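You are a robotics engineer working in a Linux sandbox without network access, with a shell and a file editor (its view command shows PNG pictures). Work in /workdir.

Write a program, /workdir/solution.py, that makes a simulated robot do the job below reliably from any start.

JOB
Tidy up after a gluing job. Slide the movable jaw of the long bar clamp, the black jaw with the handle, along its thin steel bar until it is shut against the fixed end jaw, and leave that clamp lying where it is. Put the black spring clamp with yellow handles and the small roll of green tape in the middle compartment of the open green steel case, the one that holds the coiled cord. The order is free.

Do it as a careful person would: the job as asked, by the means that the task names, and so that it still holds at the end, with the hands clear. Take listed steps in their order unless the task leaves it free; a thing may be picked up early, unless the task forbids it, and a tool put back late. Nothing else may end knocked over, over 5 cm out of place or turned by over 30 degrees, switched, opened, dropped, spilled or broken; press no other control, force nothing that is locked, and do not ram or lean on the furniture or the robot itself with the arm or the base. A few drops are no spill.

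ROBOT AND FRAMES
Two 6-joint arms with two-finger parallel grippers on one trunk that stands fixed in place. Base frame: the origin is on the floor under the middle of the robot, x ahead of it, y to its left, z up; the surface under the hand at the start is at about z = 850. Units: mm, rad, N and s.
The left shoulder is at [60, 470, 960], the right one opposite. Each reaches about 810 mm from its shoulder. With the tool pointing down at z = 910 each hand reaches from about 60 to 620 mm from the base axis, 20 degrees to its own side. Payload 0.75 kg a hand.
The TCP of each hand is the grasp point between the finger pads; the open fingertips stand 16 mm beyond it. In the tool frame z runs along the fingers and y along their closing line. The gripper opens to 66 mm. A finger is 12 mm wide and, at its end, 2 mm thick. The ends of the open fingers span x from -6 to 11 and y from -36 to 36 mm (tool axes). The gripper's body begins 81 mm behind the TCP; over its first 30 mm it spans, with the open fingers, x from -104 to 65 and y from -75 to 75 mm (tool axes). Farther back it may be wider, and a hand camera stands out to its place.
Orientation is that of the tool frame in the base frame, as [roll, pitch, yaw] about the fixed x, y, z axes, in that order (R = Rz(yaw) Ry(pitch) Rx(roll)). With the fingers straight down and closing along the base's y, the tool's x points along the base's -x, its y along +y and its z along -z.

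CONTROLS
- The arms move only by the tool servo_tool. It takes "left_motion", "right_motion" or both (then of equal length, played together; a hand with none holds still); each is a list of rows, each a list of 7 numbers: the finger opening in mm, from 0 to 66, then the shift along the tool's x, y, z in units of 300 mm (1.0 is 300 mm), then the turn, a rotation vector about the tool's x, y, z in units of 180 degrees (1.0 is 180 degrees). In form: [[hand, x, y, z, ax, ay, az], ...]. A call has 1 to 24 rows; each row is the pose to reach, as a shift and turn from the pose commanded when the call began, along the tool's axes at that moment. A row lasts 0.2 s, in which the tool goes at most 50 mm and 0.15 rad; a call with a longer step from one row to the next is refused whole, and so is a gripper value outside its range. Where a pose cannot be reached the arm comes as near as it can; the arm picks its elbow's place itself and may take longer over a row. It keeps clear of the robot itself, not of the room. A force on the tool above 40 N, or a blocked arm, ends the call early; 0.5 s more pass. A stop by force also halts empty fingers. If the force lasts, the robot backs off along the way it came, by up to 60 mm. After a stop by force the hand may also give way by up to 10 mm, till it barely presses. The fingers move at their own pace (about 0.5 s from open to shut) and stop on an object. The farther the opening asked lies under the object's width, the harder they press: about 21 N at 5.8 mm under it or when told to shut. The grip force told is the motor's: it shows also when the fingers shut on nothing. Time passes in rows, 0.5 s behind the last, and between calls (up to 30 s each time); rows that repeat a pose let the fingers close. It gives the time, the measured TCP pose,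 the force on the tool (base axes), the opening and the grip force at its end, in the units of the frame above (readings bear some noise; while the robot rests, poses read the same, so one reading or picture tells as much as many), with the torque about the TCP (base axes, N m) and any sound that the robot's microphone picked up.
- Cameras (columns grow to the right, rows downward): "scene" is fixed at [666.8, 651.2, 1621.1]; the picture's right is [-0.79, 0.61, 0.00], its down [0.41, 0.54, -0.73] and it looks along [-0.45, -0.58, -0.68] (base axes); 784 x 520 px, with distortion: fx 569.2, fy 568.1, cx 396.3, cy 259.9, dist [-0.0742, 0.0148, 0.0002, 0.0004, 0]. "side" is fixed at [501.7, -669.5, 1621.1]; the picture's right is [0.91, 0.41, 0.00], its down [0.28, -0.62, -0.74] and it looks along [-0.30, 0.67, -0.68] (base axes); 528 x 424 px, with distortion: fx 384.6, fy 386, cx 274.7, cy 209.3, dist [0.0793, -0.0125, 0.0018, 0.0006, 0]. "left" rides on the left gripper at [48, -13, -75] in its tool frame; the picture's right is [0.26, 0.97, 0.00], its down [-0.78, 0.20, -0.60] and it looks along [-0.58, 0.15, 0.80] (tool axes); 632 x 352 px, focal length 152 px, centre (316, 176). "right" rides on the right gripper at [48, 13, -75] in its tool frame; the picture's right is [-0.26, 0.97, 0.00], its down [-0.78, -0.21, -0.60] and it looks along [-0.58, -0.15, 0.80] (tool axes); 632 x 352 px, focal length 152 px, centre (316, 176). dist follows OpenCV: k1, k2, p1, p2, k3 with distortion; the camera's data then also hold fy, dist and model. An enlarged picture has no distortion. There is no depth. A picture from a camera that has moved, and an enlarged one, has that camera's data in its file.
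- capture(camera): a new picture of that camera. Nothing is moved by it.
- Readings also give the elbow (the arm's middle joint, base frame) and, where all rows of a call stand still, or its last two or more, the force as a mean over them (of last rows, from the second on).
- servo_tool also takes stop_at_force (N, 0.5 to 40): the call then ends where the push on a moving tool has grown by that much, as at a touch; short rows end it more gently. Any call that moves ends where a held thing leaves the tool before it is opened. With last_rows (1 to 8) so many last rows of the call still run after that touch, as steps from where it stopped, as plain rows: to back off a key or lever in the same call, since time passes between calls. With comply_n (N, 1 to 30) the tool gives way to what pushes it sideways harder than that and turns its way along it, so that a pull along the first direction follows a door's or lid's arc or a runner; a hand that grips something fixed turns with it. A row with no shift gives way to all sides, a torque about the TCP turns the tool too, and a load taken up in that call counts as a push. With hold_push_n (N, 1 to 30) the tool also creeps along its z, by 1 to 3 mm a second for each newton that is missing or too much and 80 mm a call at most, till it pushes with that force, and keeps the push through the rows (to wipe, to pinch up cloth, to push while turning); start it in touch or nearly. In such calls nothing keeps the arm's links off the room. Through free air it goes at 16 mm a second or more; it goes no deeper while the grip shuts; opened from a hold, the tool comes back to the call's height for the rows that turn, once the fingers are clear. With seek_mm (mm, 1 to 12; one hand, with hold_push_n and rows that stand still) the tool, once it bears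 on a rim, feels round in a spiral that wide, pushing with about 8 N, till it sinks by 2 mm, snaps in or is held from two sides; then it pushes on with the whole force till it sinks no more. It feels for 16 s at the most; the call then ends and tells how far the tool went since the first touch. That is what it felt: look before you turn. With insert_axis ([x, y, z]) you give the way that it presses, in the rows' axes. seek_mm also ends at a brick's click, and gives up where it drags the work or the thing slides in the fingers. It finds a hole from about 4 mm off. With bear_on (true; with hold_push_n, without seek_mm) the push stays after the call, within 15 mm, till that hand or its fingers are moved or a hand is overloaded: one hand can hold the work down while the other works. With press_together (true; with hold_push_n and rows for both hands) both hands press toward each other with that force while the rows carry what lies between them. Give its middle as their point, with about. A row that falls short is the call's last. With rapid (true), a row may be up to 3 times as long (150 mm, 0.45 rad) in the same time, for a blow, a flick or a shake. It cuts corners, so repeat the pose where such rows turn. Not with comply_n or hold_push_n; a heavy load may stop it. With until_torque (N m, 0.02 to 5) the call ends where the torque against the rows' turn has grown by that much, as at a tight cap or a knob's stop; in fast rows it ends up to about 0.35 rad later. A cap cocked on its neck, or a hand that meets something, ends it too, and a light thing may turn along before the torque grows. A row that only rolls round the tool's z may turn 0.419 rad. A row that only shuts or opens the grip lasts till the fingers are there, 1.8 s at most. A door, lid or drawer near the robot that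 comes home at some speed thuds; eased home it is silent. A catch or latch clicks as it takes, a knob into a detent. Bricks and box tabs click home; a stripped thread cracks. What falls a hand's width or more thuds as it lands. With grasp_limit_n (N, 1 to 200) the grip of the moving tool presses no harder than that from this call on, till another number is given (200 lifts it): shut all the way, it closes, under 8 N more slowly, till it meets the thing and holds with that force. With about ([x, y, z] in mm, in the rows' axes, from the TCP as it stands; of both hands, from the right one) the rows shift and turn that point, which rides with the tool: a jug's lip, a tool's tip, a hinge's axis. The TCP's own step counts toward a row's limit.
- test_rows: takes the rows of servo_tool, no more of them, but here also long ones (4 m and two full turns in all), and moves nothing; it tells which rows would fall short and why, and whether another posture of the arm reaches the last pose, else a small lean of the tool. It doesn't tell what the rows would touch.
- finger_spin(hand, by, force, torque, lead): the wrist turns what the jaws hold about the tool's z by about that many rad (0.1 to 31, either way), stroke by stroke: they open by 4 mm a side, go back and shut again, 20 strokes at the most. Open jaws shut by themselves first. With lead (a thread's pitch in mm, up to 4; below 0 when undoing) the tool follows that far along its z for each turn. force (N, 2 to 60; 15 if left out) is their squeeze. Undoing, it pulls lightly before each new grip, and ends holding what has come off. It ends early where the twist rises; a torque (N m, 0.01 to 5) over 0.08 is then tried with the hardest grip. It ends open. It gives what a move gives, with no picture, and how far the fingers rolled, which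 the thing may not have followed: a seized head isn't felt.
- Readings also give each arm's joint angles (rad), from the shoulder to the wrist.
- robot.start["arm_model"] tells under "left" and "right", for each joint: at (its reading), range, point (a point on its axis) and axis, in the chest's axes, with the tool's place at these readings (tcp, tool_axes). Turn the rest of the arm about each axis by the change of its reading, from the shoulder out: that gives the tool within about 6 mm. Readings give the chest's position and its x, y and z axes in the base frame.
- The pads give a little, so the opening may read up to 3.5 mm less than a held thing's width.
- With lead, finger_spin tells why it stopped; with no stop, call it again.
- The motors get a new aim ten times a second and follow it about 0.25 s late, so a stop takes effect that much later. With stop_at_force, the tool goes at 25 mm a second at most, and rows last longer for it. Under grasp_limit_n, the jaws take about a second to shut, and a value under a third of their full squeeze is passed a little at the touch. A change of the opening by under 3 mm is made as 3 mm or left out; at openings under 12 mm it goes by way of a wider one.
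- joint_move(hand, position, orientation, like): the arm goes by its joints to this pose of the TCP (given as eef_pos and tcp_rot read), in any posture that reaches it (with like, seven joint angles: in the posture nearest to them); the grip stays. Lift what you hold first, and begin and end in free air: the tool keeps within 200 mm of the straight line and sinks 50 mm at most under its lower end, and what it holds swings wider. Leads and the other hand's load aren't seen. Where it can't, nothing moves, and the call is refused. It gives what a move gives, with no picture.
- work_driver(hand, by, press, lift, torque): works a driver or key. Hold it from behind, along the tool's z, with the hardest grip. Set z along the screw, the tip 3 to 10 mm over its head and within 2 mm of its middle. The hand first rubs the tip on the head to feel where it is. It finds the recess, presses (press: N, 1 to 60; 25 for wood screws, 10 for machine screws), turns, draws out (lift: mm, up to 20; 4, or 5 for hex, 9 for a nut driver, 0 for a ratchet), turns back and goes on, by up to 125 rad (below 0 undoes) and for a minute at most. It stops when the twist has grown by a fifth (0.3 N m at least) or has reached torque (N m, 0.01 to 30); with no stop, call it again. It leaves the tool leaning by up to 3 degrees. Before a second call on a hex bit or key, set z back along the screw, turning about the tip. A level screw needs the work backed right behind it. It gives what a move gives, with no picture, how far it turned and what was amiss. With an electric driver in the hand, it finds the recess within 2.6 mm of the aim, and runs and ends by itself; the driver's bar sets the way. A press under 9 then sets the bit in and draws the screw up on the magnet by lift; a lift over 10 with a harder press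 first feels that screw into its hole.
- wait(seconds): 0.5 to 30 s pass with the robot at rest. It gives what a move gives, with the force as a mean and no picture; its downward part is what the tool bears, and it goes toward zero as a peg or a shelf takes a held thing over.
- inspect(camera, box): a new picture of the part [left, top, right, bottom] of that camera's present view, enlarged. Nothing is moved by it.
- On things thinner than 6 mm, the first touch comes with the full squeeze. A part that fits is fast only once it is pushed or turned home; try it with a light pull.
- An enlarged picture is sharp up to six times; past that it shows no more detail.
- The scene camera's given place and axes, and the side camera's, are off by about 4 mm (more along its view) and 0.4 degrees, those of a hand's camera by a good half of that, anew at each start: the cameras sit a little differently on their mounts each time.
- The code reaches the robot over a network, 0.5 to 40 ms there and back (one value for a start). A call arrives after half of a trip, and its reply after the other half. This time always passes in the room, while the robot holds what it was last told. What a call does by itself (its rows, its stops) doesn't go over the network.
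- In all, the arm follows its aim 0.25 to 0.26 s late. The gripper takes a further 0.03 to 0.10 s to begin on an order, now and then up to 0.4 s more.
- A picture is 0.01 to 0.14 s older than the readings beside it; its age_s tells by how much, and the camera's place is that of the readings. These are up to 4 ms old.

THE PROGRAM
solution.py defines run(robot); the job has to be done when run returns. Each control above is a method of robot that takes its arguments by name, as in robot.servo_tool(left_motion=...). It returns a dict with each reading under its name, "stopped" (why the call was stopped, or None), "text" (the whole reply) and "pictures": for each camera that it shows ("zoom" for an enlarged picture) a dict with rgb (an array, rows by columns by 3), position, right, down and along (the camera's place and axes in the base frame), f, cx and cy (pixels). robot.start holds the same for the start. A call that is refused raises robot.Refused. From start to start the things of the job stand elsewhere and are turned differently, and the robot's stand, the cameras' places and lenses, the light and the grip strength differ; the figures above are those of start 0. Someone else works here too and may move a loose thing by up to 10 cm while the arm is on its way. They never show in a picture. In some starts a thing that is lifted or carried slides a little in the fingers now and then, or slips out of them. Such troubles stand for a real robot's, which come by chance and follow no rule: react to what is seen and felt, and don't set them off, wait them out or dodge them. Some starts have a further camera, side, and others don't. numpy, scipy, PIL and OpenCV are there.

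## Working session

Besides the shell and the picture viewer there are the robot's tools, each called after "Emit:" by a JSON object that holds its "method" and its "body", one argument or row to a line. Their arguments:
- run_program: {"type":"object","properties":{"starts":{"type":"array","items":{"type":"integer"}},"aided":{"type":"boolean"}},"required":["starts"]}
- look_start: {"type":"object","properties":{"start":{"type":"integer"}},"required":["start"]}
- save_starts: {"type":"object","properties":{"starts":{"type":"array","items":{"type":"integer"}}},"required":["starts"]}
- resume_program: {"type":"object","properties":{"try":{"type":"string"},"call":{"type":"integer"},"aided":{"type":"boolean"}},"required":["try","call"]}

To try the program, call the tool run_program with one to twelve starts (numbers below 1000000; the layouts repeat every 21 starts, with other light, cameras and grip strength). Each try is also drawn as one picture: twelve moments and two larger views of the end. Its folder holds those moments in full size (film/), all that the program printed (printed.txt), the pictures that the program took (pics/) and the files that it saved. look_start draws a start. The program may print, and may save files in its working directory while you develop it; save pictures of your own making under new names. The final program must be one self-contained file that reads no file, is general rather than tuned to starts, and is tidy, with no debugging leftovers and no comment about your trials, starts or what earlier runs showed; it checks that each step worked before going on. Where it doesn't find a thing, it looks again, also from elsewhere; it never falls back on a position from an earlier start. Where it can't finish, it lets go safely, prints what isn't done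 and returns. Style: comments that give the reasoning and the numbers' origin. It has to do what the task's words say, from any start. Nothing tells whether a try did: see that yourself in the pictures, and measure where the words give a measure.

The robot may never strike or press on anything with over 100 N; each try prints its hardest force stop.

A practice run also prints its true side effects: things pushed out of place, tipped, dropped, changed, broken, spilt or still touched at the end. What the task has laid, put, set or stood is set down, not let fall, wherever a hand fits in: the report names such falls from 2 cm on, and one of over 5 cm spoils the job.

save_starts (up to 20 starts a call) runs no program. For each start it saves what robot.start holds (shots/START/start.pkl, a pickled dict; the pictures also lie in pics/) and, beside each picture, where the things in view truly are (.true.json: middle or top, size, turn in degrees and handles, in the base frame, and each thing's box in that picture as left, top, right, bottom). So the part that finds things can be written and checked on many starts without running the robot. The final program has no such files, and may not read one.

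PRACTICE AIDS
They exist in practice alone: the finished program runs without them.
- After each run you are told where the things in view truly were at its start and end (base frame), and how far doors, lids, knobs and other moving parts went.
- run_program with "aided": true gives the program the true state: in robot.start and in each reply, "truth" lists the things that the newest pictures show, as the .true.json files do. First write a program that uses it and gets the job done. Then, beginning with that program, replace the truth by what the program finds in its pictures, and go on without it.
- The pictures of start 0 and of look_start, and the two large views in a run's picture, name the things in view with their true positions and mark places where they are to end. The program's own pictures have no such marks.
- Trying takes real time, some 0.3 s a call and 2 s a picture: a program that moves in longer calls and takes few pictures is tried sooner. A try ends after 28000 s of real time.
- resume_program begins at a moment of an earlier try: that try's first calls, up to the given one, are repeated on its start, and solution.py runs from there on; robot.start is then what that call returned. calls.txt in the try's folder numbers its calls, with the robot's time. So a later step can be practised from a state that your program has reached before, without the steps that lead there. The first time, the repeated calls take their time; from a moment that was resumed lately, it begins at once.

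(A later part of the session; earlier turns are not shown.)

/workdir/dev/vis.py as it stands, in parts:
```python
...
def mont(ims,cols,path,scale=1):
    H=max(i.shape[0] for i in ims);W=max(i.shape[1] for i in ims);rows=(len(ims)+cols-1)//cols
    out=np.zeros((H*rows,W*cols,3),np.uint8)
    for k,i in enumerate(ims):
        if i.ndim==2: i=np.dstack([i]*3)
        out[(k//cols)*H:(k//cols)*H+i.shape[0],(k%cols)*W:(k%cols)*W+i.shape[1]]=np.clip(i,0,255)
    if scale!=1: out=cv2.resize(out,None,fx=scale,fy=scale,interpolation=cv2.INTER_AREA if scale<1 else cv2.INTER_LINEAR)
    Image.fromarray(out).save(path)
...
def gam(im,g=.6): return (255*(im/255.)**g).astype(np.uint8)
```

```bash
cd /workdir; cat src/b_see.py
```

```text
# ---------------------------------------------------------------------------------- pictures

def flat_grid(region, z, step):
    x, y = np.meshgrid(np.arange(region[0], region[1], step), np.arange(region[2], region[3], step),
                       indexing="ij")
    return np.dstack([x, y, np.full(x.shape, z)]).astype(float)


def around(point, radius):
    """The part of the workspace within a square about a point."""
    return (int(np.clip(point[0] - radius, WORKSPACE[0], WORKSPACE[1] - 100)),
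            int(np.clip(point[0] + radius, WORKSPACE[0] + 100, WORKSPACE[1])),
            int(np.clip(point[1] - radius, WORKSPACE[2], WORKSPACE[3] - 100)),
            int(np.clip(point[1] + radius, WORKSPACE[2] + 100, WORKSPACE[3])))


def sample(image, pixels):
    """The image's values at a two-dimensional array of pixels; 0 outside it."""
    pixels = pixels.astype(np.float32)
    return cv2.remap(image, pixels[..., 0], pixels[..., 1], cv2.INTER_LINEAR)


def fill(canvas, pixels, value):
    """Paints the convex hull of some pixels, to a sixteenth of a pixel."""
    corners = np.round(np.clip(pixels, -3e4, 3e4) * 16).astype(np.int32)
    cv2.fillConvexPoly(canvas, cv2.convexHull(corners), value, shift=4)


def summit(values):
    return np.unravel_index(values.argmax(), values.shape)


class View:
    """A picture with its camera's place, and a mask of the pixels that nothing known covers."""

    def __init__(self, picture):
        self.rgb = picture["rgb"]
        self.position = np.array(picture["position"], float)
        self.axes = np.array([picture[name] for name in ("right", "down", "along")], float)
        self.focal = np.array([picture["f"], picture.get("fy", picture["f"])])
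        self.centre = np.array([picture["cx"], picture["cy"]]) - 0.5     # as an array index
        self.dist = picture.get("dist")
        self.free = np.ones(self.rgb.shape[:2], np.float32)
        self.log = np.log(self.rgb.astype(np.float32) + 8)      # the 8 tames the grain in the dark
        self._colours = {}

    def project(self, points):
        local = (np.asarray(points, float) - self.position) @ self.axes.T
        depth = np.maximum(local[..., 2], 1.0)
        x, y = local[..., 0] / depth, local[..., 1] / depth
        if self.dist is not None:
            k1, k2, p1, p2, k3 = self.dist
            r2 = np.minimum(x * x + y * y, 1.5)     # the lens model folds back far outside the picture
            gain = 1 + r2 * (k1 + r2 * (k2 + r2 * k3))
            x, y = (x * gain + 2 * p1 * x * y + p2 * (r2 + 2 * x * x),
                    y * gain + p1 * (r2 + 2 * y * y) + 2 * p2 * x * y)
        return np.stack([x, y], -1) * self.focal + self.centre

    def shift(self, rotation, offset):
        """Turns the camera about its own place, and moves it."""
        self.axes = self.axes @ rotation.T
        self.position = self.position + offset

    def colour(self, name):
        """Per pixel, from -1 (surely not) to 1 (surely) this colour; 0 where it is hidden.

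        Ratios of channels don't change with the brightness.  Each limit lies midway between the
        colour and its nearest rival, as the cameras render them.  In logs, green over red is 0.2
        to 0.55 on the tape, 0.1 to 0.45 on the lid and below -0.1 on the bench.  That plus green
        over blue is about 0.55 on yellow plastic and up to 0.25 on wood, cork and sawdust.
        """
        if name not in self._colours:
            red, green, blue = np.moveaxis(self.log, 2, 0)
            if name == "green":
                value = np.minimum(green - red - 0.06, green - blue - 0.08) / 0.1
            elif name == "yellow":
                value = np.minimum.reduce([(2 * green - red - blue - 0.33) / 0.12,
                                           (red - green + 0.12) / 0.08, (green - np.log(62)) / 0.25])
            elif name == "black":
                value = np.minimum((0.55 - self.redness()) / 0.25, (red - green + 0.2) / 0.08)
            else:
                value = np.minimum(self.redness() - 0.5, 2.1 - self.redness()) / 0.25      # bare bench
            self._colours[name] = (np.clip(value, -1, 1) * self.free).astype(np.float32)
        return self._colours[name]

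    def redness(self):
        """Red less green, in counts, as a share of the bench's: under 0.5 on black plastic, whether
        it mirrors the bench or gleams, and over 2 on wood and cork.  What is brighter than the
        bench's own sheen (1.7 times its median) is first dimmed to that."""
        pixels = self.project(flat_grid(WORKSPACE, BENCH, 8))
        seen = sample(self.rgb, pixels)[sample(self.free, pixels) > 0.99].astype(float)
        brown = seen[seen[:, 0] > 1.12 * seen[:, 1] + 1]
        usual = np.median(brown, axis=0) if len(brown) else (100, 78)
        red, green, _ = np.moveaxis(cv2.GaussianBlur(self.rgb.astype(np.float32), (0, 0), 0.7), 2, 0)
        return (red - green) / (usual[0] - usual[1]) / np.maximum(green / (1.7 * usual[1]), 1)

    def hide(self, solids):
        """Marks what these convex solids cover as unknown."""
        covered = np.zeros(self.free.shape, np.uint8)
        for points in solids:
            if ((points - self.position) @ self.axes[2]).max() > 1:
                fill(covered, self.project(points), 1)
        self.free = self.free * (1 - cv2.dilate(covered, np.ones((5, 5), np.uint8)))
        self._colours = {}
        return self

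    def contrast(self, pixels, across):
        """From 0 to 1, how strongly the picture changes from one side of each pixel to the other."""
        if "smooth" not in self._colours:
            self._colours["smooth"] = cv2.GaussianBlur(self.log, (0, 0), 0.8)
        smooth = self._colours["smooth"]
        step = sample(smooth, pixels + across) - sample(smooth, pixels - across)
        seen = np.minimum(sample(self.free, pixels + across), sample(self.free, pixels - across))
        return np.tanh(np.linalg.norm(step, axis=-1)) * (seen > 0.99)


class BenchMap:
    """The grain of the bench top at 1 px a mm, by which a hand's camera finds its own place."""

    PATCH = 18          # half the side of a matched patch: a few of the bench's blotches

    def __init__(self):
        self.grid = flat_grid(WORKSPACE, BENCH, 1.0)
        self.grain = np.zeros(self.grid.shape[:2], np.float32)
        self.focal = np.zeros(self.grid.shape[:2])      # of the sharpest view so far; 0 if unseen

    def add(self, view):
        grain, seen = self.flatten(view, self.grid)
        better = (cv2.erode(seen.astype(np.uint8), np.ones((5, 5), np.uint8)) > 0) & (view.focal[0] >= self.focal)
        self.grain[better], self.focal[better] = grain[better], view.focal[0]

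    @staticmethod
    def flatten(view, grid):
        """The details of 1 to 7 mm: shading and gloss, which differ between cameras, are coarser."""
        pixels = view.project(grid)
        sight = view.position - grid
        distance = np.linalg.norm(sight, axis=2)
        warm = sample(view.log[..., 0] - view.log[..., 1], pixels)
        seen = ((sample(view.free, pixels) > 0.99) & (cv2.blur(warm, (5, 5)) > 0.05)
                & (sight[..., 2] > 0.33 * distance) & (distance < 3.5 * view.focal[0]))
        grey, weight = sample(view.log.mean(2), pixels), seen.astype(np.float32)

        def blurred(sigma):
            return (cv2.GaussianBlur(grey * weight, (0, 0), sigma)
                    / np.maximum(cv2.GaussianBlur(weight, (0, 0), sigma), 1e-3))

        return np.tanh((blurred(1.2) - blurred(7)) / 0.08) * weight, seen

    def matches(self, view, reach):
        """Pairs of bench points: where the view puts a patch, and where the map has it."""
        depth = (view.position[2] - BENCH) / max(-view.axes[2, 2], 0.7)
        x0, x1, y0, y1 = around(view.position + depth * view.axes[2], 380)
        window = np.s_[x0 - WORKSPACE[0]:x1 - WORKSPACE[0], y0 - WORKSPACE[2]:y1 - WORKSPACE[2]]
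        grid, known, reference = self.grid[window], self.focal[window] > 0, self.grain[window]
        grain, seen = self.flatten(view, grid)
        half, rim = self.PATCH, self.PATCH + reach
        cover = cv2.blur((seen & known).astype(np.float32), (2 * half + 1, 2 * half + 1))
        spots = np.argwhere(cover[rim:-rim:10, rim:-rim:10] > 0.8) * 10 + rim
        pairs = []
        for i, j in spots[::1 + len(spots) // 350]:
            likeness = cv2.matchTemplate(reference[i - rim:i + rim + 1, j - rim:j + rim + 1],
                                         grain[i - half:i + half + 1, j - half:j + half + 1],
                                         cv2.TM_CCOEFF_NORMED)
            a, b = summit(likeness)
            if likeness[a, b] > 0.4 and 0 < min(a, b) and max(a, b) < 2 * reach:
                fine = [0.5 * (low - high) / (low - 2 * top + high - 1e-9)      # a parabola's tip
                        for low, top, high in (likeness[a - 1:a + 2, b], likeness[a, b - 1:b + 2])]
                pairs.append([grid[i, j], grid[i, j] + [a - reach + fine[0], b - reach + fine[1], 0]])
        return np.array(pairs).reshape(-1, 2, 3)

    def align(self, view, angle_doubt, place_doubt):
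        """Moves the view's camera to where it truly is.  Returns the turn and shift, or None.

        The doubts are how far it may be off; they hold it where the bench says too little.
        """
        start = view.position, view.axes
        change = np.zeros(6)
        first_reach = int(np.clip(2 * place_doubt + 1.6 * angle_doubt * (start[0][2] - BENCH), 14, 45))
        for reach, slack in ((first_reach, 3.5), (8, 1.8), (4, 1.2)):
            pairs = self.matches(view, reach)
            if len(pairs) >= 20:
                _, agree = cv2.findHomography(pairs[:, 0, :2], pairs[:, 1, :2], cv2.RANSAC, slack)
                pairs = pairs[agree.ravel() > 0]
            if len(pairs) < 20:
                break
            rays = (pairs[:, 0] - view.position) @ turn(change[:3])

            def misfit(trial):
                sight, eye = rays @ turn(trial[:3]).T, start[0] + trial[3:]
                miss = eye + sight * (BENCH - eye[2]) / sight[:, 2:] - pairs[:, 1]
                # Neighbouring patches overlap and err alike, so each counts for a third only.
                return np.r_[miss[:, :2].ravel() / 3, trial[:3] / angle_doubt, trial[3:] / place_doubt]

            change = least_squares(misfit, change, loss="soft_l1", x_scale=[0.01] * 3 + [1] * 3).x
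            view.position, view.axes = start
            view.shift(turn(change[:3]), change[3:])
        else:
            if length(change[:3]) < 0.2 and length(change[3:]) < 30:
                return turn(change[:3]), change[3:]
        view.position, view.axes = start
        return None


# ------------------------------------------------------------------------------------ things
# Each thing is a list of convex parts (corner points, colour), measured from enlarged pictures.

def tape_parts():
    """62 mm across and 19 high; the green begins outside the card core, 19 mm from the axis."""
    return [(disc(31, 0, 19), "green"), (disc(19, 19), None)]


def spring_parts():
    """Origin at the pivot, x toward the nose; yellow are the nose's pads and the two handles."""
    parts = [(box(u, u + 11, -8, 8, 2, 22), "yellow") for u in (47, 58)]
    for side in (-1, 1):
        bends = [(58, 11 * side), (40, 18.5 * side), (0, 21 * side), (-36, 28 * side), (-74, 35 * side)]
        parts += [(rod(a, b, 13, 1, 23), "black") for a, b in zip(bends, bends[1:])]
        grip = [(-37, 36 * side), (-74, 39 * side), (-82, 39 * side)]
        parts += [(rod(a, b, 12, 1, 23), "yellow") for a, b in zip(grip, grip[1:])]
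    return parts


# The bar clamp: origin where the bar's middle line leaves the fixed jaw, y along the bar, both jaws
# reaching out toward -x.  The gap is the way that the movable jaw's pad has still to go.
JAW_BACK, JAW_TOP = 38, 27          # from the pad's face to the movable jaw's back; the jaws' height
BAR_END, BAR_WIDTH, BAR_TOP = 400, 19, 17


def jaw_outlines(gap):
    return (-82, 10, -27, 0), (-75, 16, gap + 9, gap + JAW_BACK)


def clamp_parts(gap):
    """The fixed jaw, the movable jaw and the two lengths of its handle."""
    handle = [(17, gap + 29), (34, gap + 46), (39, gap + 112)]
    return ([(box(*outline, 0, JAW_TOP), "black") for outline in jaw_outlines(gap)]
            + [(rod(a, b, 15, 6, 22), "black") for a, b in zip(handle, handle[1:])])


def clamp_edges(gap):
    """The long edges of the bar, in halves, and the rims of the jaws' top faces."""
    edges = [((x, y, BAR_TOP), (x, y + BAR_END / 2, BAR_TOP))
             for x in (-BAR_WIDTH / 2, BAR_WIDTH / 2) for y in (0, BAR_END / 2)]
    for x0, x1, y0, y1 in np.add(jaw_outlines(gap), (1, -1, 1, -1)):      # they are rounded off
        corners = [(x, y, JAW_TOP) for x, y in ((x0, y0), (x1, y0), (x1, y1), (x0, y1))]
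        edges += zip(corners, corners[1:] + corners[:1])
    return edges


def draw(view, parts, place, colours, margin=0):
    """Draws a thing as the view would show it, each colour as its number from 1 on.  Returns the
    window of the picture around it, the drawing in that window, and the share of it that fits in."""
    solids = [place.to_base(points) for points, _ in parts]
    outlines = [view.project(points) for points in solids]
    size = np.array(view.free.shape[::-1])
    every = np.vstack(outlines)
    low = np.clip(np.floor(every.min(0)) - margin, -size, 2 * size).astype(int)
    high = np.clip(np.ceil(every.max(0)) + margin + 1, low + 1, 2 * size + 1).astype(int)
    canvas = np.zeros((high - low)[::-1], np.uint8)
    for k in np.argsort([-length(points.mean(0) - view.position) for points in solids]):
        colour = parts[k][1]
        fill(canvas, outlines[k] - low, colours.index(colour) + 1 if colour in colours else 0)
    (u0, v0), (u1, v1) = np.clip(low, 0, size), np.clip(high, 0, size)
    drawing = canvas[max(v0 - low[1], 0):, max(u0 - low[0], 0):][:v1 - v0, :u1 - u0]
    return np.s_[v0:v1, u0:u1], drawing, np.count_nonzero(drawing) / max(np.count_nonzero(canvas), 1)


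def evidence(view, parts, place, colour):
    """The sum, over the pixels that a thing's parts of one colour would cover, of how surely they have it."""
    window, drawing, _ = draw(view, parts, place, [colour])
    return view.colour(colour)[window][drawing > 0].sum()


Sighting = namedtuple("Sighting", "place match share")


def judge(view, parts, place, colours):
    """The match is 1 where a thing's outline is full of its colours and the 12 mm around have none
    of the first, and about 0 for anything else.  The share is how much of it is in sight."""
    margin = int(np.clip(12 * view.focal[0] / length(place.origin - view.position), 3, 60))
    window, drawing, share = draw(view, parts, place, colours, margin)
    inside = drawing == 1
    if not inside.any():
        return Sighting(place, 0.0, 0.0)
    free = view.free[window]

    def amount(colour, zone):
        return (view.colour(colour)[window][zone].sum() / max(free[zone].sum(), 1) + 1) / 2

    halo = (cv2.dilate(inside.astype(np.uint8), np.ones((2 * margin + 1,) * 2, np.uint8)) > 0) & ~inside
    match = min(amount(name, drawing == k + 1) for k, name in enumerate(colours)) - amount(colours[0], halo)
    return Sighting(place, match, share * free[inside].mean())


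def edge_contrast(view, edges, place):
    """The mean contrast along some straight edges of a thing at this place."""
    ends = np.array(edges, float)
    along = np.linspace(0.02, 0.98, 50)[None, :, None]
    pixels = view.project(place.to_base(ends[:, :1] + along * (ends[:, 1:] - ends[:, :1])))
    run = np.gradient(pixels, axis=1)
    across = run[..., ::-1] * [-1, 1] / np.maximum(np.linalg.norm(run, axis=2, keepdims=True), 1e-6)
    # An edge of steel shows as a bright line or as a step: either has a flank on one side.
    return float(np.mean([view.contrast(pixels + side * 0.8 * across, across) for side in (-1, 1)]))


def climb(score, place, steps):
    """Betters a place by trying each of its named fields up and down, in ever finer steps."""
    best = score(place)
    for scale in (1, 0.5, 0.25, 0.12):
        for _ in range(10):
            before = best
            for name, step in steps.items():
                for sign in (1, -1):
                    trial = place._replace(**{name: getattr(place, name) + sign * step * scale})
                    value = score(trial)
                    if value > best:
                        place, best = trial, value
                        break
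            if best == before:
                break
    return place


def stencil(parts, colour, yaw, step):
    """A filter for a flattened view: the mean over the parts of one colour, less that around them."""
    shapes = [points @ spin(yaw).T for points, name in parts if name == colour]
    holes = [points @ spin(yaw).T for points, name in parts if name is None]
    half = int((max(np.linalg.norm(p[:, :2], axis=1).max() for p in shapes) + 24) / step)
    body = np.zeros((2 * half + 1, 2 * half + 1), np.uint8)
    for value, group in ((1, shapes), (0, holes)):
        for points in group:
            fill(body, points[:, 1::-1] / step + half, value)
    distance = cv2.distanceTransform(1 - body, cv2.DIST_L2, 3) * step
    ring = (distance > 8) & (distance < 22)         # a slanting view smears a thing by some 8 mm
    return (body / body.sum() - ring / ring.sum()).astype(np.float32)


def respond(view, pixels, parts, colour, yaws, step):
    """For each yaw and each point of a flat grid, how much it looks as if these parts lay there."""
    flat = (sample(view.colour(colour), pixels) + sample(view.free, pixels)) / 2
    return np.array([cv2.filter2D(flat, -1, stencil(parts, colour, yaw, step), borderType=cv2.BORDER_CONSTANT)
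                     for yaw in yaws])


def best_guesses(responses, grid, yaws, count, apart):
    """The highest points of a stack of filter responses (one per yaw), well apart from each other."""
    top, guesses = responses.max(0), []
    for _ in range(count):
        i, j = summit(top)
        k = responses[:, i, j].argmax()
        guesses.append((top[i, j], Place(*grid[i, j, :2], yaws[k])))
        top[np.linalg.norm(grid - grid[i, j], axis=2) < apart] = -np.inf
    return guesses


def best_of(sightings, least_match, least_share):
    good = [s for s in sightings if s.match > least_match and s.share > least_share]
    return max(good, key=lambda s: s.match * s.share, default=None)


def fit_loose(view, thing, place):
    """Shadows pass for black, so only the bright colour tells just where the thing lies."""
    steps = {"x": 4, "y": 4} if thing.round else {"x": 4, "y": 4, "yaw": 0.06}
    place = climb(lambda trial: evidence(view, thing.parts, trial, thing.colours[0]), place, steps)
    return judge(view, thing.parts, place, thing.colours)


def find_loose(view, thing, region=WORKSPACE, z=BENCH):
    """Looks for the tape or the spring clamp lying flat at height z.  Returns a Sighting or None."""
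    step = 3.0
    grid = flat_grid(region, z + 16, step)
    pixels = view.project(grid)
    yaws = [0.0] if thing.round else np.radians(np.arange(0, 360, 6))
    responses = sum(respond(view, pixels, thing.parts, name, yaws, step) / (k + 1)
                    for k, name in enumerate(thing.colours))
    sightings = [fit_loose(view, thing, guess._replace(z=z))
                 for response, guess in best_guesses(responses, grid, yaws, 4, 30) if response > 0.2]
    return best_of(sightings, 0.55, thing.least_share)


def fit_clamp(view, place):
    """Its black brings the clamp within some millimetres, shadows and all; its edges do the rest."""
    place = climb(lambda trial: evidence(view, clamp_parts(trial.gap), trial, "black"), place,
                  {"x": 4, "y": 4, "yaw": 0.02, "gap": 4})
    bars = [Place(*place.to_base([aside, 0, 0])[:2], place.yaw + swing)
            for aside in np.arange(-12, 13, 1.5) for swing in np.radians(np.arange(-4, 4.1, 0.33))]
    yaw = max(bars, key=lambda bar: edge_contrast(view, clamp_edges(0)[:4], bar)).yaw
    place = climb(lambda trial: evidence(view, clamp_parts(trial.gap), trial, "black"),
                  place._replace(yaw=yaw), {"x": 2, "y": 2, "gap": 2})

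    def sharpness(trial):
        return edge_contrast(view, clamp_edges(trial.gap), trial)

    trials = [Place(*place.to_base([aside, fixed, 0])[:2], yaw, place.gap + movable - fixed)
              for aside, fixed, movable in itertools.product(np.arange(-8, 9, 2), repeat=3)]
    place = climb(sharpness, max(trials, key=sharpness), {"x": 1, "y": 1, "yaw": 0.005, "gap": 1})
    _, blackness, share = judge(view, clamp_parts(place.gap), place, ["black"])
    return Sighting(place, blackness + sharpness(place), share)


def find_clamp(view):
    """Looks for the bar clamp: first for the movable jaw with its handle and the bar through it,
    then along the bar for the fixed jaw.  It lies on bare bench, unlike the black things in cases."""
    step = 4.0
    grid = flat_grid(WORKSPACE, BENCH + 16, step)
    yaws = np.radians(np.arange(0, 360, 5))
    slider = clamp_parts(0.0)[1:] + [(box(-7, 7, -30, 150, 11, BAR_TOP), "black")]
    responses = respond(view, view.project(grid), slider, "black", yaws, step)
    sightings = []
    for _, guess in best_guesses(responses, grid, yaws, 10, 30):
        guess = climb(lambda trial: evidence(view, slider, trial, "black"), guess,
                      {"x": 4, "y": 4, "yaw": 0.04})
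        ends = [Place(*guess.to_base([0, -gap, 0])[:2], guess.yaw, gap) for gap in range(0, 330, 6)]
        end = best_of([judge(view, clamp_parts(0.0)[:1], place, ["black"]) for place in ends], 0.25, 0.6)
        if end:
            pixels = view.project(end.place.to_base(flat_grid((-60, 60, 0, BAR_END), 0, 6)))
            if sample(view.colour("black"), pixels).sum() < 0:
                sightings.append(fit_clamp(view, end.place))
    return best_of([s for s in sightings if s.place.gap > -10], 0.87, 0.8)


# The case: origin under its middle, x toward the hinge, y along it toward the charger.
CASE_X, CASE_Y, CASE_TOP = 143, 199, 93
LID_EDGE = np.array([CASE_X + 146, 0, CASE_TOP + 243])      # 284 mm deep, opened by 121 degrees
CASE_EDGES = ([((x, -CASE_Y, CASE_TOP), (x, CASE_Y, CASE_TOP)) for x in (-CASE_X, CASE_X)]
              + [((-CASE_X, y, CASE_TOP), (CASE_X, y, CASE_TOP)) for y in (-CASE_Y, CASE_Y)]
              + [((-100, -85, 64), (45, -85, 64)), ((63, -70, 62), (63, 85, 62))])     # dividers


def case_screens(place):
    """What of the case can hide things on the bench: its lid, and its walls from their height up."""
    lid = [[x, y, z] for x, _, z in ((CASE_X, 0, CASE_TOP), LID_EDGE) for y in (-CASE_Y, CASE_Y)]
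    return [place.to_base(box(-CASE_X, CASE_X, -CASE_Y, CASE_Y, 30, CASE_TOP)), place.to_base(lid)]


def case_colours(view, place):
    """How green its lid is, and how little of the bench's brown shows within its rim."""
    u, v = np.meshgrid(np.linspace(0.05, 0.95, 14), np.linspace(-0.95, 0.95, 20))
    hinge = np.array([CASE_X, 0, CASE_TOP])
    sideways = v[..., None] * [0, CASE_Y, 0]
    lid = view.project(place.to_base(hinge + u[..., None] * (LID_EDGE - hinge) + sideways))
    top = view.project(place.to_base(hinge - u[..., None] * [2 * CASE_X, 0, 0] + sideways))
    brown = np.clip((view.log[..., 0] - view.log[..., 1] - 0.12) / 0.06, 0, 1)
    return float(sample(view.colour("green"), lid).mean()), float(sample(brown, top).mean())


def find_case(view):
    """Looks for a rim of the case's size; the green lid tells it from other cases, and its back."""
    step = 4.0
    region = np.add(WORKSPACE, (-100, 0, -100, 100))
    grid = flat_grid(region, BENCH + CASE_TOP, step)
    pixels = view.project(grid)
    yaws = np.radians(np.arange(0, 180, 2))
    flanks = []
    for yaw in yaws:
        across = view.project(grid + heading(yaw)) - pixels
        across /= np.maximum(np.linalg.norm(across, axis=2, keepdims=True), 1e-6)
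        flanks.append(cv2.blur(view.contrast(pixels, across), (2, 2)))
    half, responses = int(np.hypot(CASE_X, CASE_Y) / step) + 2, []
    for k, yaw in enumerate(yaws):
        response = 0
        for edges, flank in ((CASE_EDGES[:2], flanks[k]), (CASE_EDGES[2:4], flanks[k - len(yaws) // 2])):
            lines = np.zeros((2 * half + 1, 2 * half + 1), np.float32)
            for edge in edges:
                fill(lines, (np.array(edge) @ spin(yaw).T)[:, 1::-1] / step + half, 1.0)
            response += cv2.filter2D(flank, -1, lines / lines.sum(), borderType=cv2.BORDER_CONSTANT)
        responses.append(response)

    def merit(place):
        green, brown = case_colours(view, place)
        return edge_contrast(view, CASE_EDGES, place) + 0.2 * green - 0.3 * brown

    guesses = [guess._replace(yaw=wrap(guess.yaw + flip)) for flip in (0, np.pi)
               for _, guess in best_guesses(np.array(responses), grid, yaws, 120, 14)]
    guesses = sorted(guesses, key=merit, reverse=True)[:12]
    steps = {"x": 4, "y": 4, "yaw": 0.02}
    place = max((climb(lambda trial: edge_contrast(view, CASE_EDGES, trial), g, steps) for g in guesses), key=merit)
    return best_of([Sighting(place, merit(place), 1.0)], 0.4, 0)
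```

View /workdir/runs/010_start1/film.png

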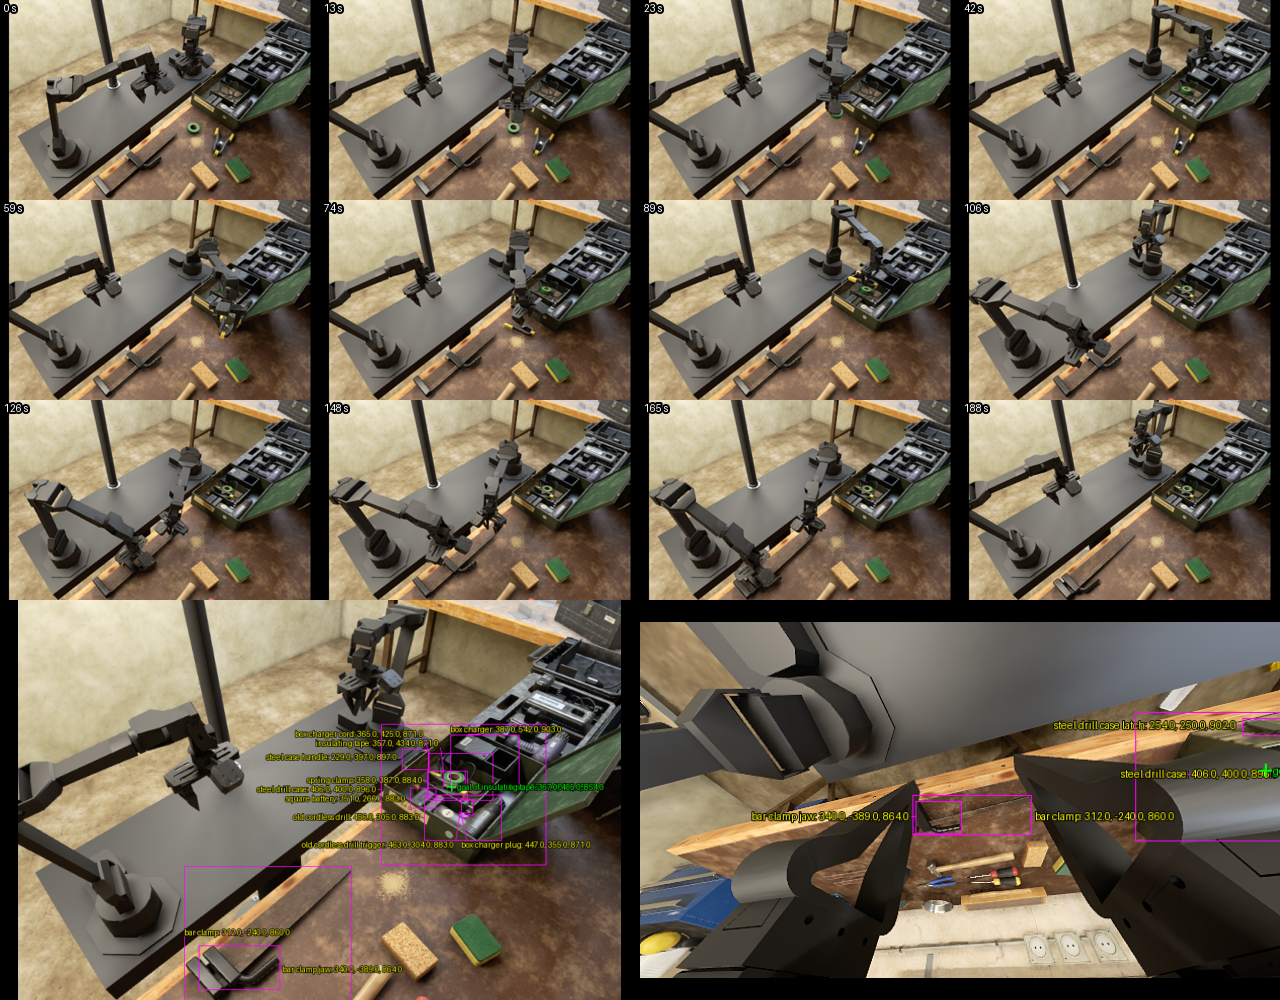

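```bash
cd /workdir; sed -n 121,160p runs/010_start1/log.txt | cut -c1-330; ls runs/010_start1/film runs/010_start1/pics; cat runs/010_start1/printed.txt; cat dev/vis.py dev/data.py
```

```text
    truth insulating tap centre=[357.0, 434.0, 871.0] size=[62.0, 62.0, 19.0] yaw=-72.0 tilt=7 | spring clamp centre=[358.0, 387.0, 884.0] size=[152.0, 43.0, 23.0] yaw=0.0 tilt=15 | bar clamp centre=[308.0, -234.0, 864.0] size=[97.0, 28.0, 428.0] yaw=0.0 tilt=90 | bar clamp jaw centre=[330.0, -249.0, 864.0] now=100.0 | box charg
mv l t=103.2 by [-272.6 -138.8   27.4] to [[ 130.  230. 1100.] yaw -0 lean [ 0. -0.]] err [ 3.5  1.5 -1.7] 1.3d F [ 1.7 -2.3 -7.2] w 65.9 q7 1.24 st 411   
mv l t=104.0 by [-3.5 -1.5  1.7] to [[ 130.  230. 1100.] yaw -0 lean [ 0. -0.]] err [-2.1  0.3  0.6] 0.5d F [ 1.3 -6.3 -0.2] w 65.9 q7 1.25 st 412   
mv r t=105.9 by [212.8 -93.9 -93.4] to [[ 343.8 -326.6 1007. ] yaw 27 lean [ 0. -0.]] err [-4.  -0.2 -3.4] 0.5d F [-10.2  -5.1  -3.4] w 65.9 q7 0.00 st 398   
mv r t=106.7 by [4.  0.2 3.4] to [[ 343.8 -326.6 1007. ] yaw 27 lean [ 0. -0.]] err [ 2.1  1.  -0.2] 0.3d F [-11.3  -4.8  -6.3] w 65.9 q7 -0.01 st 404   
look r #11 fix=True d [ 7.2 -6.4 -1.8] [-0.9 -0.8 -1.8] off [ 3.6 -9.  -1.8] tw [-1.1 -0.3 -1.8]
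  * find_clamp  -> S(P(351.8,-424.6,0.2d,g133.2,z850) m=1.04 sh=0.86) 0.8s
  * sight_clamp  -> right 1.2s
    truth insulating tap centre=[357.0, 434.0, 871.0] size=[62.0, 62.0, 19.0] yaw=-72.0 tilt=7 | spring clamp centre=[358.0, 387.0, 884.0] size=[152.0, 43.0, 23.0] yaw=0.0 tilt=15 | bar clamp centre=[308.0, -234.0, 864.0] size=[97.0, 28.0, 428.0] yaw=0.0 tilt=90 | bar clamp jaw centre=[330.0, -249.0, 864.0] now=100.0 | box charg
mv l t=111.5 by [ 222.8 -284.2 -170.3] to [[350.7 -53.6 930.8] yaw -90 lean [-5.7 -0. ]] err [ 0.1 -2.6 10.1] 1.0d F [-14.4  23.1  -6.2] w 49.9 q7 -0.55 st 584   
mv l t=112.2 by [ -0.1   2.6 -10.1] to [[350.7 -53.6 930.8] yaw -90 lean [-5.7 -0. ]] err [-0.5 -1.7  1.2] 0.3d F [ 3.9 -7.2  6.6] w 49.9 q7 -0.55 st 583   
look l #12 fix=True d [11.  16.   1.3] [-0.3 -0.3 -0. ] off [ 4.2 11.7 -3.4] tw [-0.1  3.3  1.2]
mv l t=113.3 by [-10.6 -14.3 -27.5] to [[350.7 -53.6 905.8] yaw -90 lean [-5.7 -0. ]] err [ 1.7  4.6 -0.9] 0.6d F [-13.4  23.4  -2.1] w 49.9 q7 -0.54 st 584   
mv l t=114.1 by [-1.7 -4.6  0.9] to [[350.7 -53.6 905.8] yaw -90 lean [-5.7 -0. ]] err [ 0.8 -0.4 -0. ] 0.2d F [-13.8  26.7  -4.4] w 49.9 q7 -0.53 st 585   
mv l t=115.9 by [ -0.8   0.4 -33. ] to [[350.7 -53.6 872.8] yaw -90 lean [-5.7 -0. ]] err [-0.3 -1.4  0.9] 0.4d F [ 3.8 -6.9  5.2] w 49.9 q7 -0.53 st 578   
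grip l 0.0 -> 17.8 33.1 [[350.4 -55.  873.3] yaw -90 lean [-5.9 -0.5]]
  * take left G([[  0.  371.   22.8] yaw -90 lean [-5.7 -0. ]] o50 w19) P(351.8,-424.6,0.2d,g133.2,z850) -> None 0.0s
    truth insulating tap centre=[357.0, 434.0, 871.0] size=[62.0, 62.0, 19.0] yaw=-72.0 tilt=7 | spring clamp centre=[358.0, 387.0, 884.0] size=[152.0, 43.0, 23.0] yaw=0.0 tilt=15 | bar clamp centre=[308.0, -234.0, 864.0] size=[97.0, 28.0, 428.0] yaw=0.0 tilt=90 | bar clamp jaw centre=[331.0, -250.0, 864.0] now=100.0 | box charg
mv r t=118.4 by [-37.5 100.2 -76.2] to [[ 317.2 -231.5  930. ] yaw 0 lean [ 0. -0.]] err [ 1.5 -4.8  6.4] 0.6d F [1.8 0.5 5.6] w 0.0 q7 0.71 st 389   
mv r t=119.2 by [-1.5  4.8 -6.4] to [[ 317.2 -231.5  930. ] yaw 0 lean [ 0. -0.]] err [0.6 0.6 0.4] 0.2d F [ 0.4 -1.2  6.5] w 0.0 q7 0.72 st 389   
look r #13 fix=True d [-0.6 -2.8  1.4] [0.1 0.4 0.3] off [  1.2 -10.5  -0.4] tw [-0.8 -0.1 -1.5]
mv r t=120.3 by [  0.    2.1 -26.8] to [[ 317.2 -231.5  905. ] yaw 0 lean [ 0. -0.]] err [1.1 1.8 1.1] 0.4d F [1.7 1.2 6.7] w 0.0 q7 0.73 st 382   
mv r t=121.0 by [-1.1 -1.8 -1.1] to [[ 317.2 -231.5  905. ] yaw 0 lean [ 0. -0.]] err [ 0.   0.9 -3.2] 0.4d F [3.3 3.  5.6] w 0.0 q7 0.73 st 379   
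mv r t=122.6 by [ -0.   -0.9 -25.8] to [[ 317.2 -231.5  876. ] yaw 0 lean [ 0. -0.]] err [-0.7  2.   1.9] 0.4d F [1.2 1.  6.8] w 0.0 q7 0.74 st 369   
mv r t=123.3 by [ 0.7 -2.  -1.9] to [[ 317.2 -231.5  876. ] yaw 0 lean [ 0. -0.]] err [-1.   1.6  0. ] 0.3d F [1.8 2.3 6.8] w 0.0 q7 0.74 st 369   
mv r t=125.7 by [  1.1 -47.7  -0. ] to [[ 317.4 -277.6  876. ] yaw 0 lean [ 0. -0.]] err [-2.5  4.9 -6.3] 1.0d F [ 7.5 15.7  2.1] w 0.0 q7 0.62 st 342   oth [335.2 -59.4 876.9]
mv r t=126.7 by [-0. 12.  0.] to [[ 314.8 -260.7  869.7] yaw 1 lean [-0.   0.9]] err [ 0.1 -9.5  1.3] 0.8d F [-9.2 -9.5 -0.9] w 0.0 q7 0.65 st 344   
mv r t=127.5 by [-0.1  9.5 -1.3] to [[ 314.8 -260.7  869.7] yaw 1 lean [-0.   0.9]] err [ 1.   0.1 -0.4] 0.5d F [-9.5 -8.3  0.6] w 0.0 q7 0.66 st 350   
mv r t=128.4 by [ 0.  0. 50.] to [[ 315.8 -260.6  919.3] yaw 0 lean [-0.4  0.6]] err [  0.1   2.  -13.4] 1.8d F [ 1.8 -0.4 -9.1] w 0.0 q7 0.67 st 370   
mv r t=129.4 by [-0.1 -2.  13.4] to [[ 315.8 -260.6  919.3] yaw 0 lean [-0.4  0.6]] err [0.1 1.4 2.5] 0.5d F [ 5.8  4.2 -5.4] w 0.0 q7 0.66 st 370   
grip l 29.8 -> 29.8 0.1 [[347.5 -56.  871.1] yaw -90 lean [-5.6 -0.1]]
mv l t=131.6 by [-0.1 -0.  43. ] to [[347.5 -56.  914.1] yaw -90 lean [-5.6 -0.1]] err [ 1.2 -1.4  0.6] 0.4d F [-14.   25.6  -4.5] w 29.8 q7 -0.52 st 588   
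  * release left -> None 0.0s
    truth insulating tap centre=[357.0, 434.0, 871.0] size=[62.0, 62.0, 19.0] yaw=-72.0 tilt=7 | spring clamp centre=[358.0, 387.0, 884.0] size=[152.0, 43.0, 23.0] yaw=0.0 tilt=15 | bar clamp centre=[308.0, -237.0, 864.0] size=[97.0, 28.0, 428.0] yaw=1.0 tilt=90 | bar clamp jaw centre=[331.0, -280.0, 864.0] now=72.5 | box charge
  * slide_jaw right -> None 0.8s
    truth insulating tap centre=[357.0, 434.0, 871.0] size=[62.0, 62.0, 19.0] yaw=-72.0 tilt=7 | spring clamp centre=[358.0, 387.0, 884.0] size=[152.0, 43.0, 23.0] yaw=0.0 tilt=15 | bar clamp centre=[308.0, -237.0, 864.0] size=[97.0, 28.0, 428.0] yaw=1.0 tilt=90 | bar clamp jaw centre=[331.0, -280.0, 864.0] now=72.5 | box charge
mv l t=132.4 by [ 0.  0. 15.] to [[348.6 -57.4 929.7] yaw -90 lean [-7.9 -1.4]] err [  0.1   1.6 -25.1] 2.7d F [ 17.4 -31.6   1.4] w 29.8 q7 -0.52 st 586   
mv l t=133.1 by [-0.1 -1.6 25.1] to [[348.6 -57.4 929.7] yaw -90 lean [-7.9 -1.4]] err [ 1.1  0.3 -0.1] 0.3d F [ 13.  -25.9   1. ] w 29.8 q7 -0.52 st 585   
mv l t=136.8 by [-219.7  287.1  170.4] to [[ 130.  230. 1100.] yaw -0 lean [ 0. -0.]] err [-2.1  3.4  7.8] 2.5d F [  4.2 -10.6   6.1] w 29.8 q7 1.32 st 415   
mv l t=137.5 by [ 2.1 -3.4 -7.8] to [[ 130.  230. 1100.] yaw -0 lean [ 0. -0.]] err [-2.2  3.9  4.1] 1.1d F [-1.8  3.3 -2.9] w 29.8 q7 1.32 st 415   
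runs/010_start1/film:
00_0s.png
01_13s.png
02_23s.png
03_42s.png
04_59s.png
05_74s.png
06_89s.png
07_106s.png
08_126s.png
09_148s.png
10_165s.png
11_188s.png

runs/010_start1/pics:
000_left.json
000_left.png
000_right.json
000_right.png
000_scene.json
000_scene.png
000_side.json
000_side.png
004_scene.json
004_scene.png
005_scene.json
005_scene.png
006_side.json
006_side.png
007_zoom.json
007_zoom.png
008_zoom.json
008_zoom.png
012_left.json
012_left.png
015_left.json
015_left.png
026_left.json
026_left.png
038_left.json
038_left.png
042_left.json
042_left.png
045_left.json
045_left.png
058_left.json
058_left.png
071_left.json
071_left.png
075_left.json
075_left.png
084_left.json
084_left.png
095_left.json
095_left.png
096_zoom.json
096_zoom.png
097_zoom.json
097_zoom.png
103_right.json
103_right.png
107_left.json
107_left.png
115_right.json
115_right.png
137_right.json
137_right.png
141_left.json
141_left.png
150_right.json
150_right.png
178_right.json
178_right.png
import numpy as np, cv2, pickle
from PIL import Image
def mont(ims,cols,path,scale=1):
    H=max(i.shape[0] for i in ims);W=max(i.shape[1] for i in ims);rows=(len(ims)+cols-1)//cols
    out=np.zeros((H*rows,W*cols,3),np.uint8)
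    for k,i in enumerate(ims):
        if i.ndim==2: i=np.dstack([i]*3)
        out[(k//cols)*H:(k//cols)*H+i.shape[0],(k%cols)*W:(k%cols)*W+i.shape[1]]=np.clip(i,0,255)
    if scale!=1: out=cv2.resize(out,None,fx=scale,fy=scale,interpolation=cv2.INTER_AREA if scale<1 else cv2.INTER_LINEAR)
    Image.fromarray(out).save(path)
def project(c,P):
    d=np.asarray(P,float)-c['position']; z=d@c['along']; x=(d@c['right'])/z; y=(d@c['down'])/z
    if 'dist' in c:
        k1,k2,p1,p2,k3=c['dist']; r2=x*x+y*y; k=1+r2*(k1+r2*(k2+r2*k3))
        x,y=x*k+2*p1*x*y+p2*(r2+2*x*x), y*k+p1*(r2+2*y*y)+2*p2*x*y
    u=c['cx']+c['f']*x; v=c['cy']+c.get('fy',c['f'])*y
    return np.stack([np.where(z>1,u,-1e4),np.where(z>1,v,-1e4)],-1)
def ortho(c,x0,x1,y0,y1,z,res=1.):
    X,Y=np.meshgrid(np.arange(x0,x1,res),np.arange(y0,y1,res),indexing='ij')
    uv=project(c,np.dstack([X,Y,np.full_like(X,z,dtype=float)])).astype(np.float32)-0.5
    return cv2.remap(c['rgb'],uv[...,0],uv[...,1],cv2.INTER_LINEAR)
def gridded(im,x0,y0,res,step=10):
    im=im.copy()
    for i in range(im.shape[0]):
        x=x0+i*res
        if abs(x/step-round(x/step))<res/step/2-1e-9 or abs(x/step-round(x/step))<1e-9:
            big=round(x/step)%5==0
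            im[i,::(2 if big else 6)]=(0,255,255)
            if big: cv2.putText(im,str(int(round(x))),(2,i-2),0,.4,(255,255,255))
    for j in range(im.shape[1]):
        y=y0+j*res
        if abs(y/step-round(y/step))<res/step/2-1e-9 or abs(y/step-round(y/step))<1e-9:
            big=round(y/step)%5==0
            im[::(2 if big else 6),j]=(0,255,255)
            if big: cv2.putText(im,str(int(round(y))),(j+2,12),0,.4,(255,255,255))
    return im
def gam(im,g=.6): return (255*(im/255.)**g).astype(np.uint8)
import json,glob,pickle,numpy as np
def truth(s): return {t['name']:t for f in glob.glob(f'/workdir/shots/{s}/pics/*.true.json') for t in json.load(open(f))['things']}
def start(s): return pickle.load(open(f'/workdir/shots/{s}/start.pkl','rb'))
def pivot(t):
    y=np.radians(t['yaw']); return np.array(t['centre'][:2])+6*np.array([np.cos(y),np.sin(y)])-21*np.array([-np.sin(y),np.cos(y)]),y
def load(*parts):
    import types
    m=types.ModuleType('sol'); src=''.join(open(f).read() for f in sorted(glob.glob('/workdir/src/[a-y]_*.py')))
    open('/workdir/dev/_sol.py','w').write(src); exec(compile(src,'/workdir/dev/_sol.py','exec'),m.__dict__); return m
```

```bash
cd /workdir; python3 -c "
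import sys; sys.path.insert(0,'dev')
from vis import *
import numpy as np
from PIL import Image
ims=[gam(np.array(Image.open(f'runs/010_start1/pics/{n}.png').convert('RGB')),.7) for n in ('026_left','038_left','084_left','095_left')]
mont([i[0:260,120:520] for i in ims],2,'dev/tmp.png',2)
"; grep -n "" runs/010_start1/log.txt | sed -n 84,122p | cut -c1-260
```

```text
84:  * plan spring clamp -> left G([[10.  0. 22.] yaw 0 lean [-0. -0.]] o66 w54) P(371.8,366.9,-0.4d,g0.0,z864) 0.0s
85:    truth insulating tap centre=[358.0, 423.0, 875.0] size=[62.0, 62.0, 19.0] yaw=-68.0 tilt=15 | spring clamp centre=[410.0, 123.0, 862.0] size=[152.0, 43.0, 23.0] yaw=4.0 tilt=2 | bar clamp centre=[308.0, -234.0, 864.0] size=[97.0, 28.0, 428.0] yaw=0.0 ti
86:mv l t=74.3 by [ 0.  0. 30.] to [[437.4  84.2 945.6] yaw 4 lean [  8.5 -12.2]] err [ 0.2  0.2 -0.9] 0.2d F [ 1.  -2.2 -7.9] w 65.8 q7 0.98 st 545   
87:mv l t=75.5 by [-2.6  6.6  5.3] to [[435.   90.9 950. ] yaw 5 lean [ 0. -0.]] err [-1.3 -1.4  3.6] 0.6d F [-2.1  0.6 -8.2] w 65.8 q7 0.86 st 550   
88:look l #7 fix=True d [-1.4 -1.6 -1.8] [ 0.2  0.3 -0.5] off [ 7.2  7.1 -4.2] tw [0.6 3.4 1.5]
89:  * fit P(425.0,90.0,365.4d,g0.0,z850) -> S(P(426.0,91.0,364.6d,g0.0,z850) m=0.71 sh=0.95)
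90:mv l t=76.8 by [  3.7   3.8 -46.8] to [[436.   91.8 905. ] yaw 5 lean [ 0. -0.]] err [ 1.2 -1.4 14.8] 1.6d F [ 8.  -7.7  2.1] w 65.8 q7 0.84 st 536   
91:mv l t=77.6 by [ -1.2   1.4 -14.8] to [[436.   91.8 905. ] yaw 5 lean [ 0. -0.]] err [0.9 0.4 7.3] 0.7d F [-10.4   9.3  -1.4] w 65.8 q7 0.84 st 535   
92:mv l t=78.3 by [-0.9 -0.4 -7.3] to [[436.   91.8 905. ] yaw 5 lean [ 0. -0.]] err [ 0.6  0.9 -0.1] 0.1d F [-12.8  14.8  -0.6] w 65.8 q7 0.84 st 535   
93:look l #8 fix=True d [0.3 0.1 1.9] [-0.2  0.2 -0.2] off [ 7.3  7.3 -2.3] tw [0.3 3.4 1.3]
94:  * fit P(426.0,91.0,364.6d,g0.0,z850) -> S(P(426.0,92.0,364.1d,g0.0,z850) m=0.73 sh=0.77)
95:mv l t=80.8 by [ -0.9  -0.  -34.8] to [[436.   92.7 872. ] yaw 4 lean [ 0. -0.]] err [ 0.9 -0.2  3.8] 0.4d F [ 2.2 -1.3  6.2] w 65.8 q7 0.85 st 527   
96:mv l t=81.5 by [-0.9  0.2 -3.8] to [[436.   92.7 872. ] yaw 4 lean [ 0. -0.]] err [ 0.2 -1.1 -0.6] 0.3d F [ 2.  -0.9  5.4] w 65.8 q7 0.85 st 526   
97:grip l 0.0 -> 56.6 32.9 [[435.9  91.5 871. ] yaw 4 lean [ 0.  -0.2]]
98:  * take left G([[10.  0. 22.] yaw 0 lean [-0. -0.]] o66 w54) P(426.0,92.0,364.1d,g0.0,z850) -> None 0.0s
99:    truth insulating tap centre=[358.0, 423.0, 875.0] size=[62.0, 62.0, 19.0] yaw=-68.0 tilt=15 | spring clamp centre=[410.0, 123.0, 862.0] size=[152.0, 43.0, 23.0] yaw=4.0 tilt=1 | bar clamp centre=[308.0, -234.0, 864.0] size=[97.0, 28.0, 428.0] yaw=0.0 ti
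100:  * pick left spring clamp G([[10.  0. 22.] yaw 0 lean [-0. -0.]] o66 w54) -> G([[ 9.9 -1.2 21. ] yaw -0 lean [-0.  -0.2]] o66 w54) 0.9s
101:    truth insulating tap centre=[358.0, 423.0, 875.0] size=[62.0, 62.0, 19.0] yaw=-68.0 tilt=15 | spring clamp centre=[410.0, 123.0, 862.0] size=[152.0, 43.0, 23.0] yaw=4.0 tilt=1 | bar clamp centre=[308.0, -234.0, 864.0] size=[97.0, 28.0, 428.0] yaw=0.0 t
102:mv l t=84.7 by [  0.   0. 120.] to [[435.9  91.5 991. ] yaw 4 lean [ 0.  -0.2]] err [  0.9  -0.6 -25.1] 2.7d F [-1.2  1.2 -8.9] w 56.6 q7 0.84 st 564   
103:mv l t=85.7 by [-0.9  0.6 25.1] to [[435.9  91.5 991. ] yaw 4 lean [ 0.  -0.2]] err [-0.3 -1.3 -2.7] 0.5d F [ 9.8 -9.2 -3.3] w 56.6 q7 0.85 st 565   
104:mv l t=88.6 by [-53.9 275.4   0.7] to [[381.7 365.6 989. ] yaw -0 lean [-0.  -0.2]] err [-0.2 -1.6  4.4] 1.8d F [13.8 -5.4  1.4] w 56.6 q7 0.28 st 393   
105:look l #9 fix=False d [0. 0. 0.] [0. 0. 0.] off [ 7.3  7.3 -2.3] tw [0.3 3.4 1.3]
106:  * fit P(371.7,365.2,-0.4d,g0.0,z972) -> S(P(371.7,364.2,0.0d,g0.0,z972) m=0.66 sh=0.53)
107:mv l t=92.4 by [  0.2   2.6 -78.4] to [[381.7 366.5 915. ] yaw -1 lean [-1.7 -0.9]] err [-0.2  1.1 11.2] 1.5d F [ 0.7 -2.1  6.1] w 56.6 q7 0.25 st 351   
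108:mv l t=93.4 by [  0.2  -1.1 -11.2] to [[381.7 366.5 915. ] yaw -1 lean [-1.7 -0.9]] err [-1.5  1.  -1. ] 0.5d F [-1.8  2.   4.2] w 56.6 q7 0.26 st 349   
109:mv l t=95.4 by [  1.5  -1.  -29. ] to [[381.7 366.5 885. ] yaw -1 lean [-1.7 -0.9]] err [ 2.6 -0.3  8. ] 0.3d F [-0.4 -0.7  0.6] w 56.6 q7 0.25 st 344 stopped in row 3 (left hand): the force on the tool changed by as much as was asked; the commanded pose n
110:grip l 68.6 -> 65.4 0.0 [[383.8 369.  893.3] yaw -1 lean [-1.6 -0.8]]
111:mv l t=97.7 by [ 0.   1.2 43. ] to [[383.8 370.2 936.3] yaw -1 lean [-1.6 -0.8]] err [-4.3 -1.3 -7.6] 1.7d F [ 2.1  0.2 -9.5] w 65.9 q7 0.25 st 361   
112:mv l t=98.4 by [4.3 1.3 7.6] to [[383.8 370.2 936.3] yaw -1 lean [-1.6 -0.8]] err [ 0.2 -1.  -0.1] 0.4d F [ 2.2 -0.1 -9.3] w 65.9 q7 0.26 st 364   
113:  * release left -> None 0.0s
114:    truth insulating tap centre=[357.0, 434.0, 871.0] size=[62.0, 62.0, 19.0] yaw=-72.0 tilt=7 | spring clamp centre=[358.0, 387.0, 884.0] size=[152.0, 43.0, 23.0] yaw=0.0 tilt=15 | bar clamp centre=[308.0, -234.0, 864.0] size=[97.0, 28.0, 428.0] yaw=0.0 t
115:  * put left spring clamp G([[ 9.9 -1.2 21. ] yaw -0 lean [-0.  -0.2]] o66 w54) P(371.8,366.9,-0.4d,g0.0,z864) -> None 0.2s
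116:    truth insulating tap centre=[357.0, 434.0, 871.0] size=[62.0, 62.0, 19.0] yaw=-72.0 tilt=7 | spring clamp centre=[358.0, 387.0, 884.0] size=[152.0, 43.0, 23.0] yaw=0.0 tilt=15 | bar clamp centre=[308.0, -234.0, 864.0] size=[97.0, 28.0, 428.0] yaw=0.0 t
117:mv l t=99.7 by [ 17.7  13.2 133.8] to [[ 401.7  382.4 1070. ] yaw -14 lean [ 0. -0.]] err [-0.8 -3.5 -2.7] 0.8d F [-1.3 -0.6 -7.2] w 65.9 q7 0.00 st 453   
118:mv l t=100.5 by [0.8 3.5 2.7] to [[ 401.7  382.4 1070. ] yaw -14 lean [ 0. -0.]] err [-0.8  0.5  5. ] 0.7d F [-6.9  1.4 -8.5] w 65.9 q7 -0.01 st 458   
119:look l #10 fix=True d [  1.7 -14.1  -2.4] [-0.4  0.5 -0.1] off [12.7 -5.8 -4.7] tw [-0.2  3.7  1.2]
120:  * is_stowed spring clamp -> True 0.2s
121:    truth insulating tap centre=[357.0, 434.0, 871.0] size=[62.0, 62.0, 19.0] yaw=-72.0 tilt=7 | spring clamp centre=[358.0, 387.0, 884.0] size=[152.0, 43.0, 23.0] yaw=0.0 tilt=15 | bar clamp centre=[308.0, -234.0, 864.0] size=[97.0, 28.0, 428.0] yaw=0.0 t
122:mv l t=103.2 by [-272.6 -138.8   27.4] to [[ 130.  230. 1100.] yaw -0 lean [ 0. -0.]] err [ 3.5  1.5 -1.7] 1.3d F [ 1.7 -2.3 -7.2] w 65.9 q7 1.24 st 411   
```

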